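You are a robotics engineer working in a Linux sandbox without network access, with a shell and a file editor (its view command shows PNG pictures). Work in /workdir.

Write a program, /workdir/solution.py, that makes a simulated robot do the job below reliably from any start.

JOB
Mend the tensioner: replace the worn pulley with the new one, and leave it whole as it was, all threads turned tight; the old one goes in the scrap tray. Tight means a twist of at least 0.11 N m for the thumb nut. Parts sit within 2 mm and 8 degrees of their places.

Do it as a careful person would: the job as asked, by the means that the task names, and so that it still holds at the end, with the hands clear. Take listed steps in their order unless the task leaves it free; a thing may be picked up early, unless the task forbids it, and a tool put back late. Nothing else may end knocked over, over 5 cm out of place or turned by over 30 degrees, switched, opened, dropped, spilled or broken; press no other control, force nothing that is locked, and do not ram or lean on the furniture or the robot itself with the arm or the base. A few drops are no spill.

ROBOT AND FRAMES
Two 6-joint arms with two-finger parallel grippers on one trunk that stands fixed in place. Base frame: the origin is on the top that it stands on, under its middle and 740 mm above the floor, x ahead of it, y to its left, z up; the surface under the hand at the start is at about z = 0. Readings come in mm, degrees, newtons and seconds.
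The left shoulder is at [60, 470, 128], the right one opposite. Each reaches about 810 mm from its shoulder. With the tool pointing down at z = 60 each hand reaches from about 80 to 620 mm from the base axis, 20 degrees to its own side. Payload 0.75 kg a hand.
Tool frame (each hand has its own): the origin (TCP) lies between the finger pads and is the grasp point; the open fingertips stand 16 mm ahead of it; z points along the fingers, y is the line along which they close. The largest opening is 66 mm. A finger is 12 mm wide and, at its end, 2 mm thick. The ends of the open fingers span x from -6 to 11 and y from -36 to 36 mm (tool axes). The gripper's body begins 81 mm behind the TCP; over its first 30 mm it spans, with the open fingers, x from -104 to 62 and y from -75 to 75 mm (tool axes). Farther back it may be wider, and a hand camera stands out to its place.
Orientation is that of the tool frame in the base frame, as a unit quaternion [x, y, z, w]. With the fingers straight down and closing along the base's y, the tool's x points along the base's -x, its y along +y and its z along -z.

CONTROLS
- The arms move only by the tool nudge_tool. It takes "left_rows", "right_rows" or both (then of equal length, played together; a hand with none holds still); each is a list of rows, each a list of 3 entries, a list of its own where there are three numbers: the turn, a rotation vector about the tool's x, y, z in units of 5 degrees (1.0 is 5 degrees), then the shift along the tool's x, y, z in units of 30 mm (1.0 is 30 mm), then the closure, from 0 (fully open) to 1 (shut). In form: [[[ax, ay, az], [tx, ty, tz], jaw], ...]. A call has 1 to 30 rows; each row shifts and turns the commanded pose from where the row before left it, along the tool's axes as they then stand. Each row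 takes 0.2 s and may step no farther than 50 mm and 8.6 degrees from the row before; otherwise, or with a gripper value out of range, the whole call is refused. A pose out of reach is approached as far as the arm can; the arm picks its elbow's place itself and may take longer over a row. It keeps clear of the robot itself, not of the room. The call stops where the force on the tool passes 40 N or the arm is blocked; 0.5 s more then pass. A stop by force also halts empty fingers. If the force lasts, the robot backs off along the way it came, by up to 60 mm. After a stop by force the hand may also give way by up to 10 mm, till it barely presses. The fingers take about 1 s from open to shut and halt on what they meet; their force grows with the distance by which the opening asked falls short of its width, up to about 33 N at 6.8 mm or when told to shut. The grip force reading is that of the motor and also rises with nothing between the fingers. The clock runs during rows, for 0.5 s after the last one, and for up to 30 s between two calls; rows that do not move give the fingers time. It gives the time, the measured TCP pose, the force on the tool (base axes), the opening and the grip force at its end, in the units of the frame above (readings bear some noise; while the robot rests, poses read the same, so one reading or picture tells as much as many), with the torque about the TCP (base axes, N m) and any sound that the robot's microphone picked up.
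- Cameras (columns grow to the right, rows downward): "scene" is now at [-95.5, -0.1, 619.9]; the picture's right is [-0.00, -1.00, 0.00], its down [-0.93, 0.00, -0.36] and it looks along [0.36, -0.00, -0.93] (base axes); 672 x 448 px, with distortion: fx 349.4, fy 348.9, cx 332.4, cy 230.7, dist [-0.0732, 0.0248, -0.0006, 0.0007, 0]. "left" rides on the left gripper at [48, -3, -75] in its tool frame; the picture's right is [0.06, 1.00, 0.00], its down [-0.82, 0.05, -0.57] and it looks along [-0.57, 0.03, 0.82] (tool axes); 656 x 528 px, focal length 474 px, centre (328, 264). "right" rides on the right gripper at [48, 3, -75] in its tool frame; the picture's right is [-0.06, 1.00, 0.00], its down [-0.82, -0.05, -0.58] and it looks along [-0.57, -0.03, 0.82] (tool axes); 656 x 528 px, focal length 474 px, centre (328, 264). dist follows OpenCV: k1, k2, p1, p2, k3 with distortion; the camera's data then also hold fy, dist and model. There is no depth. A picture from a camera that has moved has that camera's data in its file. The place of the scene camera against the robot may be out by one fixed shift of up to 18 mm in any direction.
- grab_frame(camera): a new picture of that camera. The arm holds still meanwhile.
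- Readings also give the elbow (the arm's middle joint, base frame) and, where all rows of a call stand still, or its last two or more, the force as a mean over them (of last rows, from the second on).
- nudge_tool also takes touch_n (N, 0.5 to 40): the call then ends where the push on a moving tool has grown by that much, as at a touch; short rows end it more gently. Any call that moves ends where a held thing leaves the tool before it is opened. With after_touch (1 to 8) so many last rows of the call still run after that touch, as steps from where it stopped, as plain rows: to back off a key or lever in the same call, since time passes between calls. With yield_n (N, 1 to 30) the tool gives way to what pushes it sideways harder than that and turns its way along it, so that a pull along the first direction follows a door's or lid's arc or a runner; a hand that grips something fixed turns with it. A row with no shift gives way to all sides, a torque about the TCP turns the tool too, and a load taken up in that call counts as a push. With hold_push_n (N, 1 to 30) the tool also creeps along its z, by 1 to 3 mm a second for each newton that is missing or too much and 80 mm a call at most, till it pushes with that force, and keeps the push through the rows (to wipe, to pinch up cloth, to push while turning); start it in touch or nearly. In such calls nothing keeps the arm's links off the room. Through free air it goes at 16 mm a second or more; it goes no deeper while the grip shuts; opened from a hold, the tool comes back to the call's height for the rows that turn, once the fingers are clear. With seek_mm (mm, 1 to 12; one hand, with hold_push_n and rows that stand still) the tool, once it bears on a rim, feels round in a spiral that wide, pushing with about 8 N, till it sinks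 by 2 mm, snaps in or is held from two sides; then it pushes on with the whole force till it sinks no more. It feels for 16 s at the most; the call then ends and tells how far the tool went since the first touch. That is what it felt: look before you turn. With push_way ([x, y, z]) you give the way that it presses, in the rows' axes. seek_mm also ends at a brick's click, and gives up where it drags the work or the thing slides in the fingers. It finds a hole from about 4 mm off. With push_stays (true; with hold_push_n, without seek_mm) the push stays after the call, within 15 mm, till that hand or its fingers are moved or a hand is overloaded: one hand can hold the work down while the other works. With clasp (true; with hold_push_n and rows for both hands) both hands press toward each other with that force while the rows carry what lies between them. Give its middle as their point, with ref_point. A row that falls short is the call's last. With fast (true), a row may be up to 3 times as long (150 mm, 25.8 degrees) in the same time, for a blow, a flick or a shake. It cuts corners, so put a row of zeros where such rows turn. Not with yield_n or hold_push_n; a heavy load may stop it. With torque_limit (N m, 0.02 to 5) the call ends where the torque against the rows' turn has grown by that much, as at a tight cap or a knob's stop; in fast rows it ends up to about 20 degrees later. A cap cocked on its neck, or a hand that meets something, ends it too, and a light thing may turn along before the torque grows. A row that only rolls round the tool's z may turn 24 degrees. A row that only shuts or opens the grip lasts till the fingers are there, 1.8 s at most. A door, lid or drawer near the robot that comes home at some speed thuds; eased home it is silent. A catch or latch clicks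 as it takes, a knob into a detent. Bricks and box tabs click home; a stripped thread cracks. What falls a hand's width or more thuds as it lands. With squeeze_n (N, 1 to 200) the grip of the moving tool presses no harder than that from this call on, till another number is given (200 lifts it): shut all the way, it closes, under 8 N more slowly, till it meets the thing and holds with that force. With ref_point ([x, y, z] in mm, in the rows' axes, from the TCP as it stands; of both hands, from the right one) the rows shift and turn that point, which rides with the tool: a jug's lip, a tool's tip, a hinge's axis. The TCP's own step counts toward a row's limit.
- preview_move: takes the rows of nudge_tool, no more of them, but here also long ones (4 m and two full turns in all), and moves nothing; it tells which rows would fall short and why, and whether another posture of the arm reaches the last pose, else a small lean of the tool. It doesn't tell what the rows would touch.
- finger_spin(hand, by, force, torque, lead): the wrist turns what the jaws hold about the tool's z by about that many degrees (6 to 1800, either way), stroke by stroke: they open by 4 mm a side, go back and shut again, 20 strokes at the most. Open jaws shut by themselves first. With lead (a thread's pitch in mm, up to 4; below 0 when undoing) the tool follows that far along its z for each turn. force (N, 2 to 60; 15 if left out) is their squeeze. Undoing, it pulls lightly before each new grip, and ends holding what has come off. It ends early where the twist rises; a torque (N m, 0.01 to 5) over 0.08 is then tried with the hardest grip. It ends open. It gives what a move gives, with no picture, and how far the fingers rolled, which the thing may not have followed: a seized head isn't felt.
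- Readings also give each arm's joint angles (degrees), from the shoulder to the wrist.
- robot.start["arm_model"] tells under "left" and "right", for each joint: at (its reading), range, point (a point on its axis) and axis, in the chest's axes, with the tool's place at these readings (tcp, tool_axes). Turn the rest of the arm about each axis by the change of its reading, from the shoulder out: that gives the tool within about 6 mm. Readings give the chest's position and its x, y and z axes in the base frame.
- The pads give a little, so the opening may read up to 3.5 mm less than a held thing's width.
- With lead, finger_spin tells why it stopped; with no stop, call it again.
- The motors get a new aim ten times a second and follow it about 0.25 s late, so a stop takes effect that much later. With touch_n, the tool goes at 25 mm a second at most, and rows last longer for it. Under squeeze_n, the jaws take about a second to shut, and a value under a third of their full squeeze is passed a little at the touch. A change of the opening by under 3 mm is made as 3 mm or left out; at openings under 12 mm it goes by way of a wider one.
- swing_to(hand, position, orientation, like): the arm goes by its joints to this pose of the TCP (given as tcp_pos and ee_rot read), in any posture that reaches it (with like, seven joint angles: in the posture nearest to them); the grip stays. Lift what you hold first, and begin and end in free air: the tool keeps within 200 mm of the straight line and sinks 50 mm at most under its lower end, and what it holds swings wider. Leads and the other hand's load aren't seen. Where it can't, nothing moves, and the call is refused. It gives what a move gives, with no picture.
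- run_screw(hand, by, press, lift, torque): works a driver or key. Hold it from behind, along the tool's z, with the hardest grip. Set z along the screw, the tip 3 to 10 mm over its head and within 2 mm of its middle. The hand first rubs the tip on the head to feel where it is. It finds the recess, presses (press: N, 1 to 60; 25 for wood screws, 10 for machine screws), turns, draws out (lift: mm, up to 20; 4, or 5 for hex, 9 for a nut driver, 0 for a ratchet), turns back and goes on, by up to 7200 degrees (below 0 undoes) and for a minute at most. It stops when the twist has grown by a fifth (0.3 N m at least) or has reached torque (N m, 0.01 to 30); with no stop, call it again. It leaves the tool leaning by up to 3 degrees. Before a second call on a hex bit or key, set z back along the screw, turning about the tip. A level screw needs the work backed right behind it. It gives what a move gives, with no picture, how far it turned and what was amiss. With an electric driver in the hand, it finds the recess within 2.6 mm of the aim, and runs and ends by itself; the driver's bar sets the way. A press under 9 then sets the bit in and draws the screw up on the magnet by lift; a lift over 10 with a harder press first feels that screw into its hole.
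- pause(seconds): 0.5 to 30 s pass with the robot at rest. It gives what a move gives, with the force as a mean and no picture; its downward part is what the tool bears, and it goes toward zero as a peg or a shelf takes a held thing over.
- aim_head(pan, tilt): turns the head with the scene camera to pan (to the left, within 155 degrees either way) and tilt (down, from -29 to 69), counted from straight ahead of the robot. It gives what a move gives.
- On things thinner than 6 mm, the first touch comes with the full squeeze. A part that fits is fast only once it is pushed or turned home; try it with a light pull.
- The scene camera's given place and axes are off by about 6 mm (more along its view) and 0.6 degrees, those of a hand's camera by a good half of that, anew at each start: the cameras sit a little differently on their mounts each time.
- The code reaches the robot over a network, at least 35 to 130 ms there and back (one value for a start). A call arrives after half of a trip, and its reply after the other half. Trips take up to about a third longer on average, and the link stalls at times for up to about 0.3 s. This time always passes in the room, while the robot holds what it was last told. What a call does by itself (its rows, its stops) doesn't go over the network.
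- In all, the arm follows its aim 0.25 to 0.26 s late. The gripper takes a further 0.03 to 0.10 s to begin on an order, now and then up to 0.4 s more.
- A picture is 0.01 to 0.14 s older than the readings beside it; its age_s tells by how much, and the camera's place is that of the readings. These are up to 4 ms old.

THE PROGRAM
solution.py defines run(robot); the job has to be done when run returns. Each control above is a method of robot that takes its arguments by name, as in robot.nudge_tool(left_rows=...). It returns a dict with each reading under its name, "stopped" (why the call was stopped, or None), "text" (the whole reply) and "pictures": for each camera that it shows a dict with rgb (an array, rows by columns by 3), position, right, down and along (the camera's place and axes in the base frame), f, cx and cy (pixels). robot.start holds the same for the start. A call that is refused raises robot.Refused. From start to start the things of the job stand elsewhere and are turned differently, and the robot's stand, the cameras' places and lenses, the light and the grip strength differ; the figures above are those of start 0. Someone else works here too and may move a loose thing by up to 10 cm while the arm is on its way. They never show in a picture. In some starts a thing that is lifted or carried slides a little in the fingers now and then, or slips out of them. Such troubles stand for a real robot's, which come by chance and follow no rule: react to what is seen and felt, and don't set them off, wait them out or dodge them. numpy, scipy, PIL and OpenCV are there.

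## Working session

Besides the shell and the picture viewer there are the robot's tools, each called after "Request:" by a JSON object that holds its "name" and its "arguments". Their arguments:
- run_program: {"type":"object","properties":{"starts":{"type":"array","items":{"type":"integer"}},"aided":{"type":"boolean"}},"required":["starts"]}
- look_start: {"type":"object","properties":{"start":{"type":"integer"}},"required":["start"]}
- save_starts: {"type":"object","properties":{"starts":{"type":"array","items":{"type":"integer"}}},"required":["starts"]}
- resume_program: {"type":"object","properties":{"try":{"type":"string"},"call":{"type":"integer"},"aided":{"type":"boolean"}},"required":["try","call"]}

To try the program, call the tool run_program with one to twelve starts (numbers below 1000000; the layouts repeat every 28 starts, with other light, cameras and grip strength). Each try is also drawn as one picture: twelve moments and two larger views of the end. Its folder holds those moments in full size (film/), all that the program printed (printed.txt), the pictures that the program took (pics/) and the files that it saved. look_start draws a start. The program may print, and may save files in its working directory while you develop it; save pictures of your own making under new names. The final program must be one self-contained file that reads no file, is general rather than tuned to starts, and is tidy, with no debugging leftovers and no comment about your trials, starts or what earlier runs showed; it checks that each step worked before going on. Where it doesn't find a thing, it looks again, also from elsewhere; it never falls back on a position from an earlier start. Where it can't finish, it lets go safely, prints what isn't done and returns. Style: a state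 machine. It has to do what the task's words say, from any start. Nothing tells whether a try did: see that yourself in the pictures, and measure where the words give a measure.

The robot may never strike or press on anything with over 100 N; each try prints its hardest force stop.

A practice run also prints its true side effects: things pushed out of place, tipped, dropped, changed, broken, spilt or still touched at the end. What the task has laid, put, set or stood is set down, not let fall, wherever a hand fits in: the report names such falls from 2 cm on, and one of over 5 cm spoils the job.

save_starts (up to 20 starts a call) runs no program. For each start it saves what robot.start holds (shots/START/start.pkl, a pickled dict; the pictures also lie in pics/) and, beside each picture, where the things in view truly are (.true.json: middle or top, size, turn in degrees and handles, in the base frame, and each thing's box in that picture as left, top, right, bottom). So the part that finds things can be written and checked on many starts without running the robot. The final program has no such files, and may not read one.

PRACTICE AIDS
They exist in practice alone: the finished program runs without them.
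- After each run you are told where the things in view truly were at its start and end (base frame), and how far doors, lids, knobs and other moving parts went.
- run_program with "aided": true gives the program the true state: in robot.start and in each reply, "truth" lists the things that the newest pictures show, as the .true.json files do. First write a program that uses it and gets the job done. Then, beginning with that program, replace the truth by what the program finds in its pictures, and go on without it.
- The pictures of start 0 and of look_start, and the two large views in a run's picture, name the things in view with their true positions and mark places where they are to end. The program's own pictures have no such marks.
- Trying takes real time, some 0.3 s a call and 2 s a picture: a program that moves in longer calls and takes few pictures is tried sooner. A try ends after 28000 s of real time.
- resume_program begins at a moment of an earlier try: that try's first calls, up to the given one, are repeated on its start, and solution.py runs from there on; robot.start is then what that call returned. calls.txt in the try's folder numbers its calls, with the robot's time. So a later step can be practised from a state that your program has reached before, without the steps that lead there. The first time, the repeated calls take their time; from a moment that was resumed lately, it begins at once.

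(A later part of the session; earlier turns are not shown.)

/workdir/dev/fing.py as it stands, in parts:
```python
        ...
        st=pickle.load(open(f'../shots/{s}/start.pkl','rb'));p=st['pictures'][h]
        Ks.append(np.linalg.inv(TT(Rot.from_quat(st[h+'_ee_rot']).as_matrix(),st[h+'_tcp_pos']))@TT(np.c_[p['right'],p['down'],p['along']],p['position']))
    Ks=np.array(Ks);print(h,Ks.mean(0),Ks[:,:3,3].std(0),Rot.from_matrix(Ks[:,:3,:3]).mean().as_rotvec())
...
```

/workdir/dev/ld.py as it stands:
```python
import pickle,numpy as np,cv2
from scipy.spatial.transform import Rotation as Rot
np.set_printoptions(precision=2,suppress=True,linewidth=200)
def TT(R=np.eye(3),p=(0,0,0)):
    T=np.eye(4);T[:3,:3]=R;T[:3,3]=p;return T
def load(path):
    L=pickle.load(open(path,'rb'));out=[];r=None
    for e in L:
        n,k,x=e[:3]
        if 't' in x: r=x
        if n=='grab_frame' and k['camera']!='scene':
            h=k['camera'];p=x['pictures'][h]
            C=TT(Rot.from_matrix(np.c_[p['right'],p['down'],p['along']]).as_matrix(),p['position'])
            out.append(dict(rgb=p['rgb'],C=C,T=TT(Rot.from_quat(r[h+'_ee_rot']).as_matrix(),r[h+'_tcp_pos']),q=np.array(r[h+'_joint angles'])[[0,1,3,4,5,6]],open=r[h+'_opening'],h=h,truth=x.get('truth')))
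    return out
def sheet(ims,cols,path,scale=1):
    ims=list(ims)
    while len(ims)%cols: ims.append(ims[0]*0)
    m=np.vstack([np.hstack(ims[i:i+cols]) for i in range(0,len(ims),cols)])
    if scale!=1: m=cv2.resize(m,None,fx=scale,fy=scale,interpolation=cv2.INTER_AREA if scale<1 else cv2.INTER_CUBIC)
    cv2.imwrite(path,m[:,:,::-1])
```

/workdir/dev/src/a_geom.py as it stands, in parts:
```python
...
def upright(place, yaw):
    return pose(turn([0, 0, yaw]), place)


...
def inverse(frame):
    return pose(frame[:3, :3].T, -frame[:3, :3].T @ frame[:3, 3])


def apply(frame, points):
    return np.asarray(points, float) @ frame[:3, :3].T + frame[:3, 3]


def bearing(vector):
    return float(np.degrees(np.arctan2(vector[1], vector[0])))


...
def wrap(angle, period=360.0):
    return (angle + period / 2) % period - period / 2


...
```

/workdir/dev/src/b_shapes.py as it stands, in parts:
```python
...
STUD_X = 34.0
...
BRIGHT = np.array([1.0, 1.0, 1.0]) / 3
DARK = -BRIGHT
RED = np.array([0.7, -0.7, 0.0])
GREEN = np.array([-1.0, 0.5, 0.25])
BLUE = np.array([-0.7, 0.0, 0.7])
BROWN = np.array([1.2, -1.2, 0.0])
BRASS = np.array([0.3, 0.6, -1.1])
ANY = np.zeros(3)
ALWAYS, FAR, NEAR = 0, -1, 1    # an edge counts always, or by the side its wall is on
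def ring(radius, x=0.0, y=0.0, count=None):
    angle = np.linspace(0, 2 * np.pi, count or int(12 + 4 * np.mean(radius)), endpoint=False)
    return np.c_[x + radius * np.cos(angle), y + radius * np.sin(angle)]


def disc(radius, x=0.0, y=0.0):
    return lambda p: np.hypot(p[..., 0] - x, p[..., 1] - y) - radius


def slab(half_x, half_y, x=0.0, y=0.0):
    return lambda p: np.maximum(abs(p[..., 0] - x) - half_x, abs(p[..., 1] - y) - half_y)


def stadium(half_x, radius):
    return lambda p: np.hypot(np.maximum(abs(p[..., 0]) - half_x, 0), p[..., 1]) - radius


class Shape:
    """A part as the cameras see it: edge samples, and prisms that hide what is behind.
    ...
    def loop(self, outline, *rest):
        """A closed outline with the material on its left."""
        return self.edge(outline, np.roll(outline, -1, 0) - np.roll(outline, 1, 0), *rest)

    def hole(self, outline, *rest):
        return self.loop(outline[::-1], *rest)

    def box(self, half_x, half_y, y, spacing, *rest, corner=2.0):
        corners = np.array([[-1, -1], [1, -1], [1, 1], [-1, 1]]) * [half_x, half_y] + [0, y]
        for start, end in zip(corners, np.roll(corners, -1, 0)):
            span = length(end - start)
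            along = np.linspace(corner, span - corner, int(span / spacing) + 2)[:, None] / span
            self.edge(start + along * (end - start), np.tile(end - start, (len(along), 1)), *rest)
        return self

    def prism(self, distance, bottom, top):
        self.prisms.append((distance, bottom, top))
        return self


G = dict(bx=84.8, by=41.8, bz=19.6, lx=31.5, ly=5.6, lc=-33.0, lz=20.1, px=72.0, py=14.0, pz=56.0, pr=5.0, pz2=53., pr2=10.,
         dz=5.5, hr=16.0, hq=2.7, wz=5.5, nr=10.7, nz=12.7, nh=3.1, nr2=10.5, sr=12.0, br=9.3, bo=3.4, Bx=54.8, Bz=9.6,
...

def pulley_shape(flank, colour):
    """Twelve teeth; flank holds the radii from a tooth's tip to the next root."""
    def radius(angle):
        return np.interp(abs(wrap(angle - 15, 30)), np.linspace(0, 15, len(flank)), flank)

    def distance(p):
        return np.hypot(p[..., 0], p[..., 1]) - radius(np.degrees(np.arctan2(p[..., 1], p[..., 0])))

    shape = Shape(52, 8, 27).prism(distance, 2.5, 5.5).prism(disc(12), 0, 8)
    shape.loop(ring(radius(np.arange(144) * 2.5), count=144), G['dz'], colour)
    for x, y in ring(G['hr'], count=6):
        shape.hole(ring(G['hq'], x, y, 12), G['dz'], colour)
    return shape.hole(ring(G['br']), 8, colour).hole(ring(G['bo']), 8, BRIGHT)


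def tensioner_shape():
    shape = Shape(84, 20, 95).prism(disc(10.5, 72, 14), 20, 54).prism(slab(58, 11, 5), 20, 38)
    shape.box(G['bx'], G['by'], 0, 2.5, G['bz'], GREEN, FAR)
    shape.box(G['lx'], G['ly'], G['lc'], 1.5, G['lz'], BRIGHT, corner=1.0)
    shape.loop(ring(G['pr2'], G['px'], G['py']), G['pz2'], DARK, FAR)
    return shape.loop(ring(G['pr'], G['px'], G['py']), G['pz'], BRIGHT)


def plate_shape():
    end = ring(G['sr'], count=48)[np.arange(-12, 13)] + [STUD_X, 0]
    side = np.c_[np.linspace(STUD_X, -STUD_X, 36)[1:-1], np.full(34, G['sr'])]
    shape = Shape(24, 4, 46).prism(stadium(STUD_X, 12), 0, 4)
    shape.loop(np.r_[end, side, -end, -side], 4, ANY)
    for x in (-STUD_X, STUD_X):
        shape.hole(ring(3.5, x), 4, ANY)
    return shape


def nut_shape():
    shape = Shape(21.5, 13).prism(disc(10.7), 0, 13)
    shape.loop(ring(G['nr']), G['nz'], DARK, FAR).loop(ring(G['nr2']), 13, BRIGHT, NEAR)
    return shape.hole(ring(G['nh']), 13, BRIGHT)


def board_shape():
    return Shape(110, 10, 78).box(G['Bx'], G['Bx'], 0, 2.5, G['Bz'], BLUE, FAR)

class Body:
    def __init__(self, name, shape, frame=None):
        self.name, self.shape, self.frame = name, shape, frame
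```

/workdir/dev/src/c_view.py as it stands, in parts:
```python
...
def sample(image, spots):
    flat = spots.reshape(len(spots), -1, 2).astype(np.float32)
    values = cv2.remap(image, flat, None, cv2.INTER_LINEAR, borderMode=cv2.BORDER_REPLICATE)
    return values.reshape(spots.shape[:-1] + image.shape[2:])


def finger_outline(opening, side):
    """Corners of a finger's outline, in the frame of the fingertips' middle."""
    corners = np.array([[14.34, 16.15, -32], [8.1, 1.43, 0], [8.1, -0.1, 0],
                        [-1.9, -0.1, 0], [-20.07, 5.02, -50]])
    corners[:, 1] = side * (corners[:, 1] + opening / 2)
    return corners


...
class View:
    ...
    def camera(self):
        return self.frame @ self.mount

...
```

```bash
cd /workdir/dev
python3 - <<'E'
import re
p='src/b_shapes.py';s=open(p).read()
i=s.index('G = dict(');j=s.index('class Body')
s=s[:i]+'''def pulley_shape(flank, colour):
    """Twelve teeth; flank holds the radii from a tooth's tip to the next root."""
    def radius(angle):
        return np.interp(abs(wrap(angle - 15, 30)), np.linspace(0, 15, len(flank)), flank)

    def distance(p):
        return np.hypot(p[..., 0], p[..., 1]) - radius(np.degrees(np.arctan2(p[..., 1], p[..., 0])))

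    shape = Shape(52, 8, 27).prism(distance, 2.8, 5.2).prism(disc(12), 0, 8)
    shape.loop(ring(radius(np.arange(144) * 2.5), count=144), 4.7, colour)
    for x, y in ring(15.5, count=6):
        shape.hole(ring(2.55, x, y, 12), 4.7, colour)
    return shape.hole(ring(9.08), 8, colour).hole(ring(3.2), 8, BRIGHT)


def tensioner_shape():
    shape = Shape(84, 22, 95).prism(disc(10.2, 70, 16), 22, 49).prism(slab(58, 11, 5), 22, 38)
    shape.box(84.86, 41.8, 0, 2.5, 20.7, GREEN, FAR)
    shape.box(31.1, 5.57, -33, 1.5, 22.2, BRIGHT, corner=1.0)
    shape.loop(ring(9.93, 70, 16), 49, DARK, FAR)
    return shape.loop(ring(4.5, 70, 16), 52, BRIGHT)


def plate_shape():
    end = ring(12.1, count=48)[np.arange(-12, 13)] + [STUD_X, 0]
    side = np.c_[np.linspace(STUD_X, -STUD_X, 36)[1:-1], np.full(34, 12.1)]
    shape = Shape(24, 4, 46).prism(stadium(STUD_X, 12), 0, 4)
    shape.loop(np.r_[end, side, -end, -side], 4, ANY)
    for x in (-STUD_X, STUD_X):
        shape.hole(ring(3.5, x), 4, ANY)
    return shape


def nut_shape():
    shape = Shape(21.5, 13).prism(disc(10.7), 0, 12.8)
    shape.loop(ring(10.74), 12.8, DARK, FAR).loop(ring(10.54), 13, BRIGHT, NEAR)
    return shape.hole(ring(3.25), 13, BRIGHT)


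def cover_shape():
    shape = Shape(20, 4).prism(disc(10), 0, 4)
    return shape.loop(ring(10), 4, BRASS).hole(ring(3.4), 4, ANY)


TENSIONER = tensioner_shape()
BOARD = Shape(110, 8, 78).box(54.77, 54.77, 0, 2.5, 7.8, BLUE, FAR)
PULLEY = pulley_shape([27.33, 27.06, 26.01, 24.04, 22.17, 21.25, 20.98], RED)
WORN_PULLEY = pulley_shape([26.3, 25.3, 23.18, 21.73, 21.03, 20.72, 20.63], BROWN)
PLATE = plate_shape()
NUT = nut_shape()
COVER = cover_shape()


'''+s[j:]
open(p,'w').write(s)
p='src/c_view.py';s=open(p).read()
s=s.replace('''[[14.34, 16.15, -32], [8.1, 1.43, 0], [8.1, -0.1, 0],
                        [-1.9, -0.1, 0], [-20.07, 5.02, -50]]''','''[[14.9, 16.15, -32], [8.66, 1.43, 0], [8.66, -0.1, 0],
                        [-1.34, -0.1, 0], [-19.5, 5.02, -50]]''')
open(p,'w').write(s)
E
cat > src/d_scene.py <<'E'
# ----------------------------------------------------------- scene camera

class Overview:
    """The table from above, drawn from one picture of the scene camera."""

    CELL = 2.0
    CORNER = np.array([-80.0, -480.0])
    CELLS = (260, 480)

    def __init__(self, picture):
        self.picture = picture
        self.grid = self.CORNER + self.CELL * np.indices(self.CELLS).transpose(1, 2, 0)
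        self.rgb = cv2.GaussianBlur(picture["rgb"].astype(np.float32), (0, 0), 0.7)
        self.table = np.zeros(3)
        middle = slab(120, 330, 120, 0)(self.grid) < 0
        self.table = np.nanmedian(self.tones(0)[:, middle], axis=1)

    def tones(self, height):
        """Red over green, green over blue and brightness at that height, as logs against the table's."""
        picture = self.picture
        axes = np.c_[picture["right"], picture["down"], picture["along"]]
        local = (np.dstack([self.grid, np.full(self.CELLS, height)]) - picture["position"]) @ axes
        ray = local[..., :2] / local[..., 2:]
        square = (ray ** 2).sum(-1, keepdims=True)
        k1, k2 = picture.get("dist", (0, 0))[:2]
        spots = (ray * (1 + k1 * square + k2 * square ** 2) * [picture["f"], picture.get("fy", picture["f"])]
                 + [picture["cx"], picture["cy"]] - 0.5)
        logs = np.log(sample(self.rgb, spots) + 6)
        logs[((spots < 0) | (spots > self.rgb.shape[1::-1])).any(-1)] = np.nan
        red, green, blue = logs.transpose(2, 0, 1)
        return np.array([red - green, green - blue, (red + green) / 2]) - self.table[:, None, None]

    def coloured(self, colour, height):
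        redness, yellowness, light = self.tones(height)
        return {"green": (redness < -0.27) & (yellowness > -0.48) & (light > -2.0),
                "blue": (redness < -0.3) & (yellowness < -0.55),
                "yellow": (yellowness > 0.5) & (redness < 0.25),
                "red": (redness > 0.6) & (yellowness < 0.35),
                "table": (abs(redness) < 0.11) & (abs(yellowness) < 0.17) & (light > -0.8)}[colour]

    def patches(self, mask, least, bridge=1):
        """The points of each connected patch of at least that area, largest first."""
        mask = cv2.morphologyEx(mask.astype(np.uint8), cv2.MORPH_OPEN, np.ones((3, 3)))
        count, labels = cv2.connectedComponents(cv2.dilate(mask, np.ones((bridge, bridge))))
        found = [self.grid[(labels == label) & (mask > 0)] for label in range(1, count)]
        return sorted((points for points in found if len(points) * self.CELL ** 2 >= least), key=len, reverse=True)

    def rectangles(self, colour, height, long, short):
        """Poses of the patches of that colour and about that size, nearest first."""
        found = []
        for points in self.patches(self.coloured(colour, height), 0.2 * long * short, 5):
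            middle, size, yaw = cv2.minAreaRect(points.astype(np.float32))
            if 0.82 < max(size) / long < 1.25 and 0.8 < min(size) / short < 1.35:
                found.append(upright((*middle, 0), yaw if size[0] > size[1] else yaw + 90))
        return sorted(found, key=lambda frame: frame[0, 3])

    def tensioner(self):
        """Its pose, with x toward the red pulley."""
        red = self.grid[self.coloured("red", 46)]
        for frame in self.rectangles("green", 16, 170, 84):
            local = apply(inverse(frame), np.c_[red, np.zeros(len(red))])
            local = local[slab(80, 40)(local) < 0]
            if len(local) > 60 and abs(local[:, 0].mean()) > 20:
                return frame if local[:, 0].mean() > 0 else frame @ upright((0, 0, 0), 180)
        return None

    def board(self):
        return next(iter(self.rectangles("blue", 6, 110, 110)), None)

    def tray(self):
        return next(iter(self.rectangles("yellow", 16, 130, 100)), None)

    def clearance(self):
        """For each cell, the distance to the nearest thing that is not bare table."""
        taken = cv2.morphologyEx((~self.coloured("table", 0)).astype(np.uint8), cv2.MORPH_OPEN, np.ones((3, 3)))
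        taken[[0, -1]] = taken[:, [0, -1]] = 1
        return cv2.distanceTransform(1 - taken, cv2.DIST_L2, 5) * self.CELL


E
cat > t_scene.py <<'E'
from vlib import *
import pickle,json,glob
S=[(s,pickle.load(open(f'../shots/{s}/start.pkl','rb'))['pictures']['scene'],json.load(open(f'../shots/{s}/pics/000_scene.true.json'))['things']) for s in range(40)]
for f in sorted(glob.glob('../runs/006*/log.pkl')):
    x=[e[2] for e in pickle.load(open(f,'rb')) if e[0]=='grab_frame' and e[1]['camera']=='scene'][0];S.append((f[12:19],x['pictures']['scene'],x['truth']))
ims=[];E=[]
for s,p,t in S:
    T={x['name']:x for x in t};o=Overview(p);r=[]
    for n,f,per in (('tensioner arm',o.tensioner(),360),('spare part board',o.board(),90),('scrap tray',o.tray(),180)):
        if f is None or n not in T: print(s,n,f is None);r+=[np.nan]*3;continue
        r+=[*(f[:2,3]-T[n].get('centre',T[n].get('top'))[:2]),wrap(bearing(f[:,0])-T[n]['yaw'],per)]
    E.append(r)
    im=np.dstack([np.clip(o.clearance()*3,0,255)]*3)
    for c,k in (('green',(0,160,0)),('blue',(0,0,255)),('yellow',(255,255,0)),('red',(255,0,0))): im[o.coloured(c,0)]=k
    ims.append(im[::-1,::-1].astype(np.uint8))
print(np.nanmean(E,0),np.nanstd(E,0),np.nanmax(np.abs(E),0))
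sheet(ims[-20:],5,'/tmp/a.png',.7)
E
python3 t_scene.py
```

```text
0 tensioner arm True
1 tensioner arm True
2 tensioner arm True
3 tensioner arm True
4 tensioner arm True
5 tensioner arm True
6 tensioner arm True
7 tensioner arm True
8 tensioner arm True
9 tensioner arm True
10 tensioner arm True
11 tensioner arm True
12 tensioner arm True
13 tensioner arm True
14 tensioner arm True
15 tensioner arm True
16 tensioner arm True
17 tensioner arm True
18 tensioner arm True
19 tensioner arm True
20 tensioner arm True
21 tensioner arm True
22 tensioner arm True
23 tensioner arm True
24 tensioner arm True
25 tensioner arm True
25 spare part board False
26 tensioner arm True
27 tensioner arm True
28 tensioner arm True
29 tensioner arm True
30 tensioner arm True
31 tensioner arm True
32 tensioner arm True
33 tensioner arm True
34 tensioner arm True
35 tensioner arm True
36 tensioner arm True
37 tensioner arm True
38 tensioner arm True
39 tensioner arm True
start10 tensioner arm True
start15 tensioner arm True
start2/ tensioner arm True
start22 tensioner arm True
start25 tensioner arm True
start33 tensioner arm True
start6/ tensioner arm True
start7/ tensioner arm True
[  nan   nan   nan -1.1  -0.48 -0.11 -1.74 -0.1  -0.15] [  nan   nan   nan 10.43 11.08  0.42 10.29 10.38  0.57] [  nan   nan   nan 23.76 27.86  1.2  25.86 18.31  1.24]/workdir/dev/t_scene.py:16: RuntimeWarning: Mean of empty slice
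  print(np.nanmean(E,0),np.nanstd(E,0),np.nanmax(np.abs(E),0))
numpy/lib/_nanfunctions_impl.py:2015: RuntimeWarning: Degrees of freedom <= 0 for slice.
  var = nanvar(a, axis=axis, dtype=dtype, out=out, ddof=ddof,
/workdir/dev/t_scene.py:16: RuntimeWarning: All-NaN slice encountered
  print(np.nanmean(E,0),np.nanstd(E,0),np.nanmax(np.abs(E),0))
```

View /tmp/a.png

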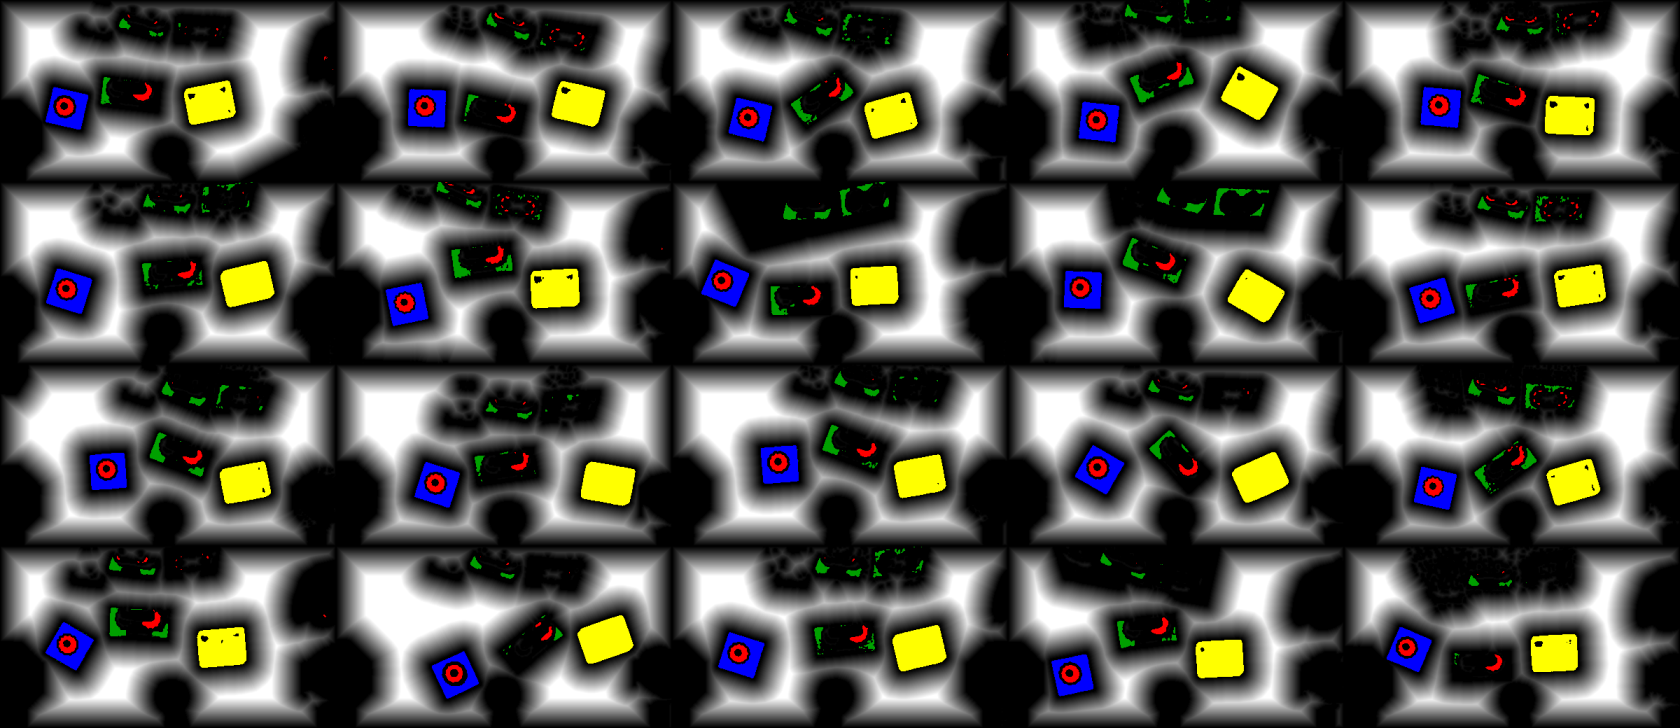

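```bash
cd /workdir; ls -la dev dev/src; ls runs
```

```text
dev:
total 214776
drwxr-xr-x 3 agent agent      4096 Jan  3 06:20 .
drwxr-xr-x 7 agent agent      4096 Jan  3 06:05 ..
-rw-r--r-- 1 agent agent 110432483 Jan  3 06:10 D.pkl
-rw-r--r-- 1 agent agent 109390622 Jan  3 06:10 D2.pkl
-rw-r--r-- 1 agent agent       256 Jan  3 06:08 E0.npy
-rw-r--r-- 1 agent agent      1055 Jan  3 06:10 G.pkl
-rw-r--r-- 1 agent agent      1262 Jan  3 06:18 an5.py
-rw-r--r-- 1 agent agent       565 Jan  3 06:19 an6.py
-rw-r--r-- 1 agent agent      2597 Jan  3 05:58 base0.py
-rw-r--r-- 1 agent agent      1935 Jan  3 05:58 e1.py
-rw-r--r-- 1 agent agent       882 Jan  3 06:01 e2.py
-rw-r--r-- 1 agent agent      1143 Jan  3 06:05 e3.py
-rw-r--r-- 1 agent agent       988 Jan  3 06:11 e4.py
-rw-r--r-- 1 agent agent       495 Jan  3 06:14 e5.py
-rw-r--r-- 1 agent agent      2109 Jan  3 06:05 fing.py
-rw-r--r-- 1 agent agent      3699 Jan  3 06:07 fing2.py
-rw-r--r-- 1 agent agent      1817 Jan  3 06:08 geo1.py
-rw-r--r-- 1 agent agent      1716 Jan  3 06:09 geo2.py
-rw-r--r-- 1 agent agent      1925 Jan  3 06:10 geo3.py
-rw-r--r-- 1 agent agent      1093 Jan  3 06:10 kin.py
-rw-r--r-- 1 agent agent      1264 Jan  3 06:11 kin2.py
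-rw-r--r-- 1 agent agent      1089 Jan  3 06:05 ld.py
drwxr-xr-x 2 agent agent      4096 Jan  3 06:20 src
-rw-r--r-- 1 agent agent      1128 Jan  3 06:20 t_scene.py
-rw-r--r-- 1 agent agent      1386 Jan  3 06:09 vlib.py

dev/src:
total 40
drwxr-xr-x 2 agent agent  4096 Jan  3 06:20 .
drwxr-xr-x 3 agent agent  4096 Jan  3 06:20 ..
-rw-r--r-- 1 agent agent  2037 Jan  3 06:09 a_geom.py
-rw-r--r-- 1 agent agent  5043 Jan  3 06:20 b_shapes.py
-rw-r--r-- 1 agent agent 10859 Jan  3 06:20 c_view.py
-rw-r--r-- 1 agent agent  4155 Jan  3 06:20 d_scene.py
003_start0
004_start0
005_start3
006_start10
006_start15
006_start2
006_start22
006_start25
006_start33
006_start6
006_start7
007_start4
008_start4
```

```bash
cd /workdir/dev; cat src/a_geom.py src/b_shapes.py
```

```text
"""Mends the tensioner: swaps its worn pulley for the spare one.

The scene camera tells roughly where things stand.  Each hand camera then
fits edge models of the parts to its pictures, which gives the true pose of
the fingertips against the work; the arm's own readings only bridge the way
from one picture to the next.  Lengths are in mm, angles in degrees.
"""
import cv2
import numpy as np
from scipy.spatial.transform import Rotation


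# ------------------------------------------------------------------ poses

def turn(vector):
    """Rotation matrix of a rotation vector given in degrees."""
    return cv2.Rodrigues(np.radians(np.asarray(vector, float)))[0]


def turn_of(matrix):
    return Rotation.from_matrix(matrix).as_rotvec(degrees=True)


def pose(rotation=np.eye(3), place=(0, 0, 0)):
    result = np.eye(4)
    result[:3, :3] = rotation
    result[:3, 3] = place
    return result


def shift(x=0.0, y=0.0, z=0.0):
    return pose(place=(x, y, z))


def upright(place, yaw):
    return pose(turn([0, 0, yaw]), place)


def downward(place, yaw):
    """Hand pose with the fingers down and the camera looking toward yaw."""
    return pose(turn([0, 0, yaw]) @ np.diag([-1.0, 1.0, -1.0]), place)


def inverse(frame):
    return pose(frame[:3, :3].T, -frame[:3, :3].T @ frame[:3, 3])


def apply(frame, points):
    return np.asarray(points, float) @ frame[:3, :3].T + frame[:3, 3]


def bearing(vector):
    return float(np.degrees(np.arctan2(vector[1], vector[0])))


def heading(yaw):
    return np.array([np.cos(np.radians(yaw)), np.sin(np.radians(yaw)), 0.0])


def wrap(angle, period=360.0):
    return (angle + period / 2) % period - period / 2


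def length(vector):
    return float(np.linalg.norm(vector))


def nudged(frame, twist):
    """The frame shifted by twist[:3] and turned about its origin by twist[3:]."""
    return pose(turn(twist[3:]) @ frame[:3, :3], frame[:3, 3] + twist[:3])


def twist_between(start, end):
    return np.r_[end[:3, 3] - start[:3, 3], turn_of(end[:3, :3] @ start[:3, :3].T)]


# ------------------------------------------------------------ part models

STUD_X = 34.0
STUD_TOP = 66.0

# Weights on red, green and blue that are higher inside an edge than outside.
BRIGHT = np.array([1.0, 1.0, 1.0]) / 3
DARK = -BRIGHT
RED = np.array([0.7, -0.7, 0.0])
GREEN = np.array([-1.0, 0.5, 0.25])
BLUE = np.array([-0.7, 0.0, 0.7])
BROWN = np.array([1.2, -1.2, 0.0])
BRASS = np.array([0.3, 0.6, -1.1])
ANY = np.zeros(3)

ALWAYS, FAR, NEAR = 0, -1, 1    # an edge counts always, or by the side its wall is on


def ring(radius, x=0.0, y=0.0, count=None):
    angle = np.linspace(0, 2 * np.pi, count or int(12 + 4 * np.mean(radius)), endpoint=False)
    return np.c_[x + radius * np.cos(angle), y + radius * np.sin(angle)]


def disc(radius, x=0.0, y=0.0):
    return lambda p: np.hypot(p[..., 0] - x, p[..., 1] - y) - radius


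def slab(half_x, half_y, x=0.0, y=0.0):
    return lambda p: np.maximum(abs(p[..., 0] - x) - half_x, abs(p[..., 1] - y) - half_y)


def stadium(half_x, radius):
    return lambda p: np.hypot(np.maximum(abs(p[..., 0]) - half_x, 0), p[..., 1]) - radius


class Shape:
    """A part as the cameras see it: edge samples, and prisms that hide what is behind.

    The origin is the middle of its underside.
    """

    def __init__(self, width, height, reach=None):
        self.width, self.height = width, height
        self.reach = reach or width / 2
        self.points, self.tangents, self.weights = (np.zeros((0, 3)) for _ in range(3))
        self.sides = np.zeros(0)
        self.prisms = []

    def edge(self, points, tangents, z, weights, side=ALWAYS):
        count = len(points)
        tangents = tangents / np.linalg.norm(tangents, axis=1, keepdims=True)
        self.points = np.r_[self.points, np.c_[points, np.full(count, z)]]
        self.tangents = np.r_[self.tangents, np.c_[tangents, np.zeros(count)]]
        self.weights = np.r_[self.weights, np.tile(weights, (count, 1))]
        self.sides = np.r_[self.sides, np.full(count, side)]
        return self

    def loop(self, outline, *rest):
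        """A closed outline with the material on its left."""
        return self.edge(outline, np.roll(outline, -1, 0) - np.roll(outline, 1, 0), *rest)

    def hole(self, outline, *rest):
        return self.loop(outline[::-1], *rest)

    def box(self, half_x, half_y, y, spacing, *rest, corner=2.0):
        corners = np.array([[-1, -1], [1, -1], [1, 1], [-1, 1]]) * [half_x, half_y] + [0, y]
        for start, end in zip(corners, np.roll(corners, -1, 0)):
            span = length(end - start)
            along = np.linspace(corner, span - corner, int(span / spacing) + 2)[:, None] / span
            self.edge(start + along * (end - start), np.tile(end - start, (len(along), 1)), *rest)
        return self

    def prism(self, distance, bottom, top):
        self.prisms.append((distance, bottom, top))
        return self


def pulley_shape(flank, colour):
    """Twelve teeth; flank holds the radii from a tooth's tip to the next root."""
    def radius(angle):
        return np.interp(abs(wrap(angle - 15, 30)), np.linspace(0, 15, len(flank)), flank)

    def distance(p):
        return np.hypot(p[..., 0], p[..., 1]) - radius(np.degrees(np.arctan2(p[..., 1], p[..., 0])))

    shape = Shape(52, 8, 27).prism(distance, 2.8, 5.2).prism(disc(12), 0, 8)
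    shape.loop(ring(radius(np.arange(144) * 2.5), count=144), 4.7, colour)
    for x, y in ring(15.5, count=6):
        shape.hole(ring(2.55, x, y, 12), 4.7, colour)
    return shape.hole(ring(9.08), 8, colour).hole(ring(3.2), 8, BRIGHT)


def tensioner_shape():
    shape = Shape(84, 22, 95).prism(disc(10.2, 70, 16), 22, 49).prism(slab(58, 11, 5), 22, 38)
    shape.box(84.86, 41.8, 0, 2.5, 20.7, GREEN, FAR)
    shape.box(31.1, 5.57, -33, 1.5, 22.2, BRIGHT, corner=1.0)
    shape.loop(ring(9.93, 70, 16), 49, DARK, FAR)
    return shape.loop(ring(4.5, 70, 16), 52, BRIGHT)


def plate_shape():
    end = ring(12.1, count=48)[np.arange(-12, 13)] + [STUD_X, 0]
    side = np.c_[np.linspace(STUD_X, -STUD_X, 36)[1:-1], np.full(34, 12.1)]
    shape = Shape(24, 4, 46).prism(stadium(STUD_X, 12), 0, 4)
    shape.loop(np.r_[end, side, -end, -side], 4, ANY)
    for x in (-STUD_X, STUD_X):
        shape.hole(ring(3.5, x), 4, ANY)
    return shape


def nut_shape():
    shape = Shape(21.5, 13).prism(disc(10.7), 0, 12.8)
    shape.loop(ring(10.74), 12.8, DARK, FAR).loop(ring(10.54), 13, BRIGHT, NEAR)
    return shape.hole(ring(3.25), 13, BRIGHT)


def cover_shape():
    shape = Shape(20, 4).prism(disc(10), 0, 4)
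    return shape.loop(ring(10), 4, BRASS).hole(ring(3.4), 4, ANY)


TENSIONER = tensioner_shape()
BOARD = Shape(110, 8, 78).box(54.77, 54.77, 0, 2.5, 7.8, BLUE, FAR)
PULLEY = pulley_shape([27.33, 27.06, 26.01, 24.04, 22.17, 21.25, 20.98], RED)
WORN_PULLEY = pulley_shape([26.3, 25.3, 23.18, 21.73, 21.03, 20.72, 20.63], BROWN)
PLATE = plate_shape()
NUT = nut_shape()
COVER = cover_shape()


class Body:
    def __init__(self, name, shape, frame=None):
        self.name, self.shape, self.frame = name, shape, frame
```

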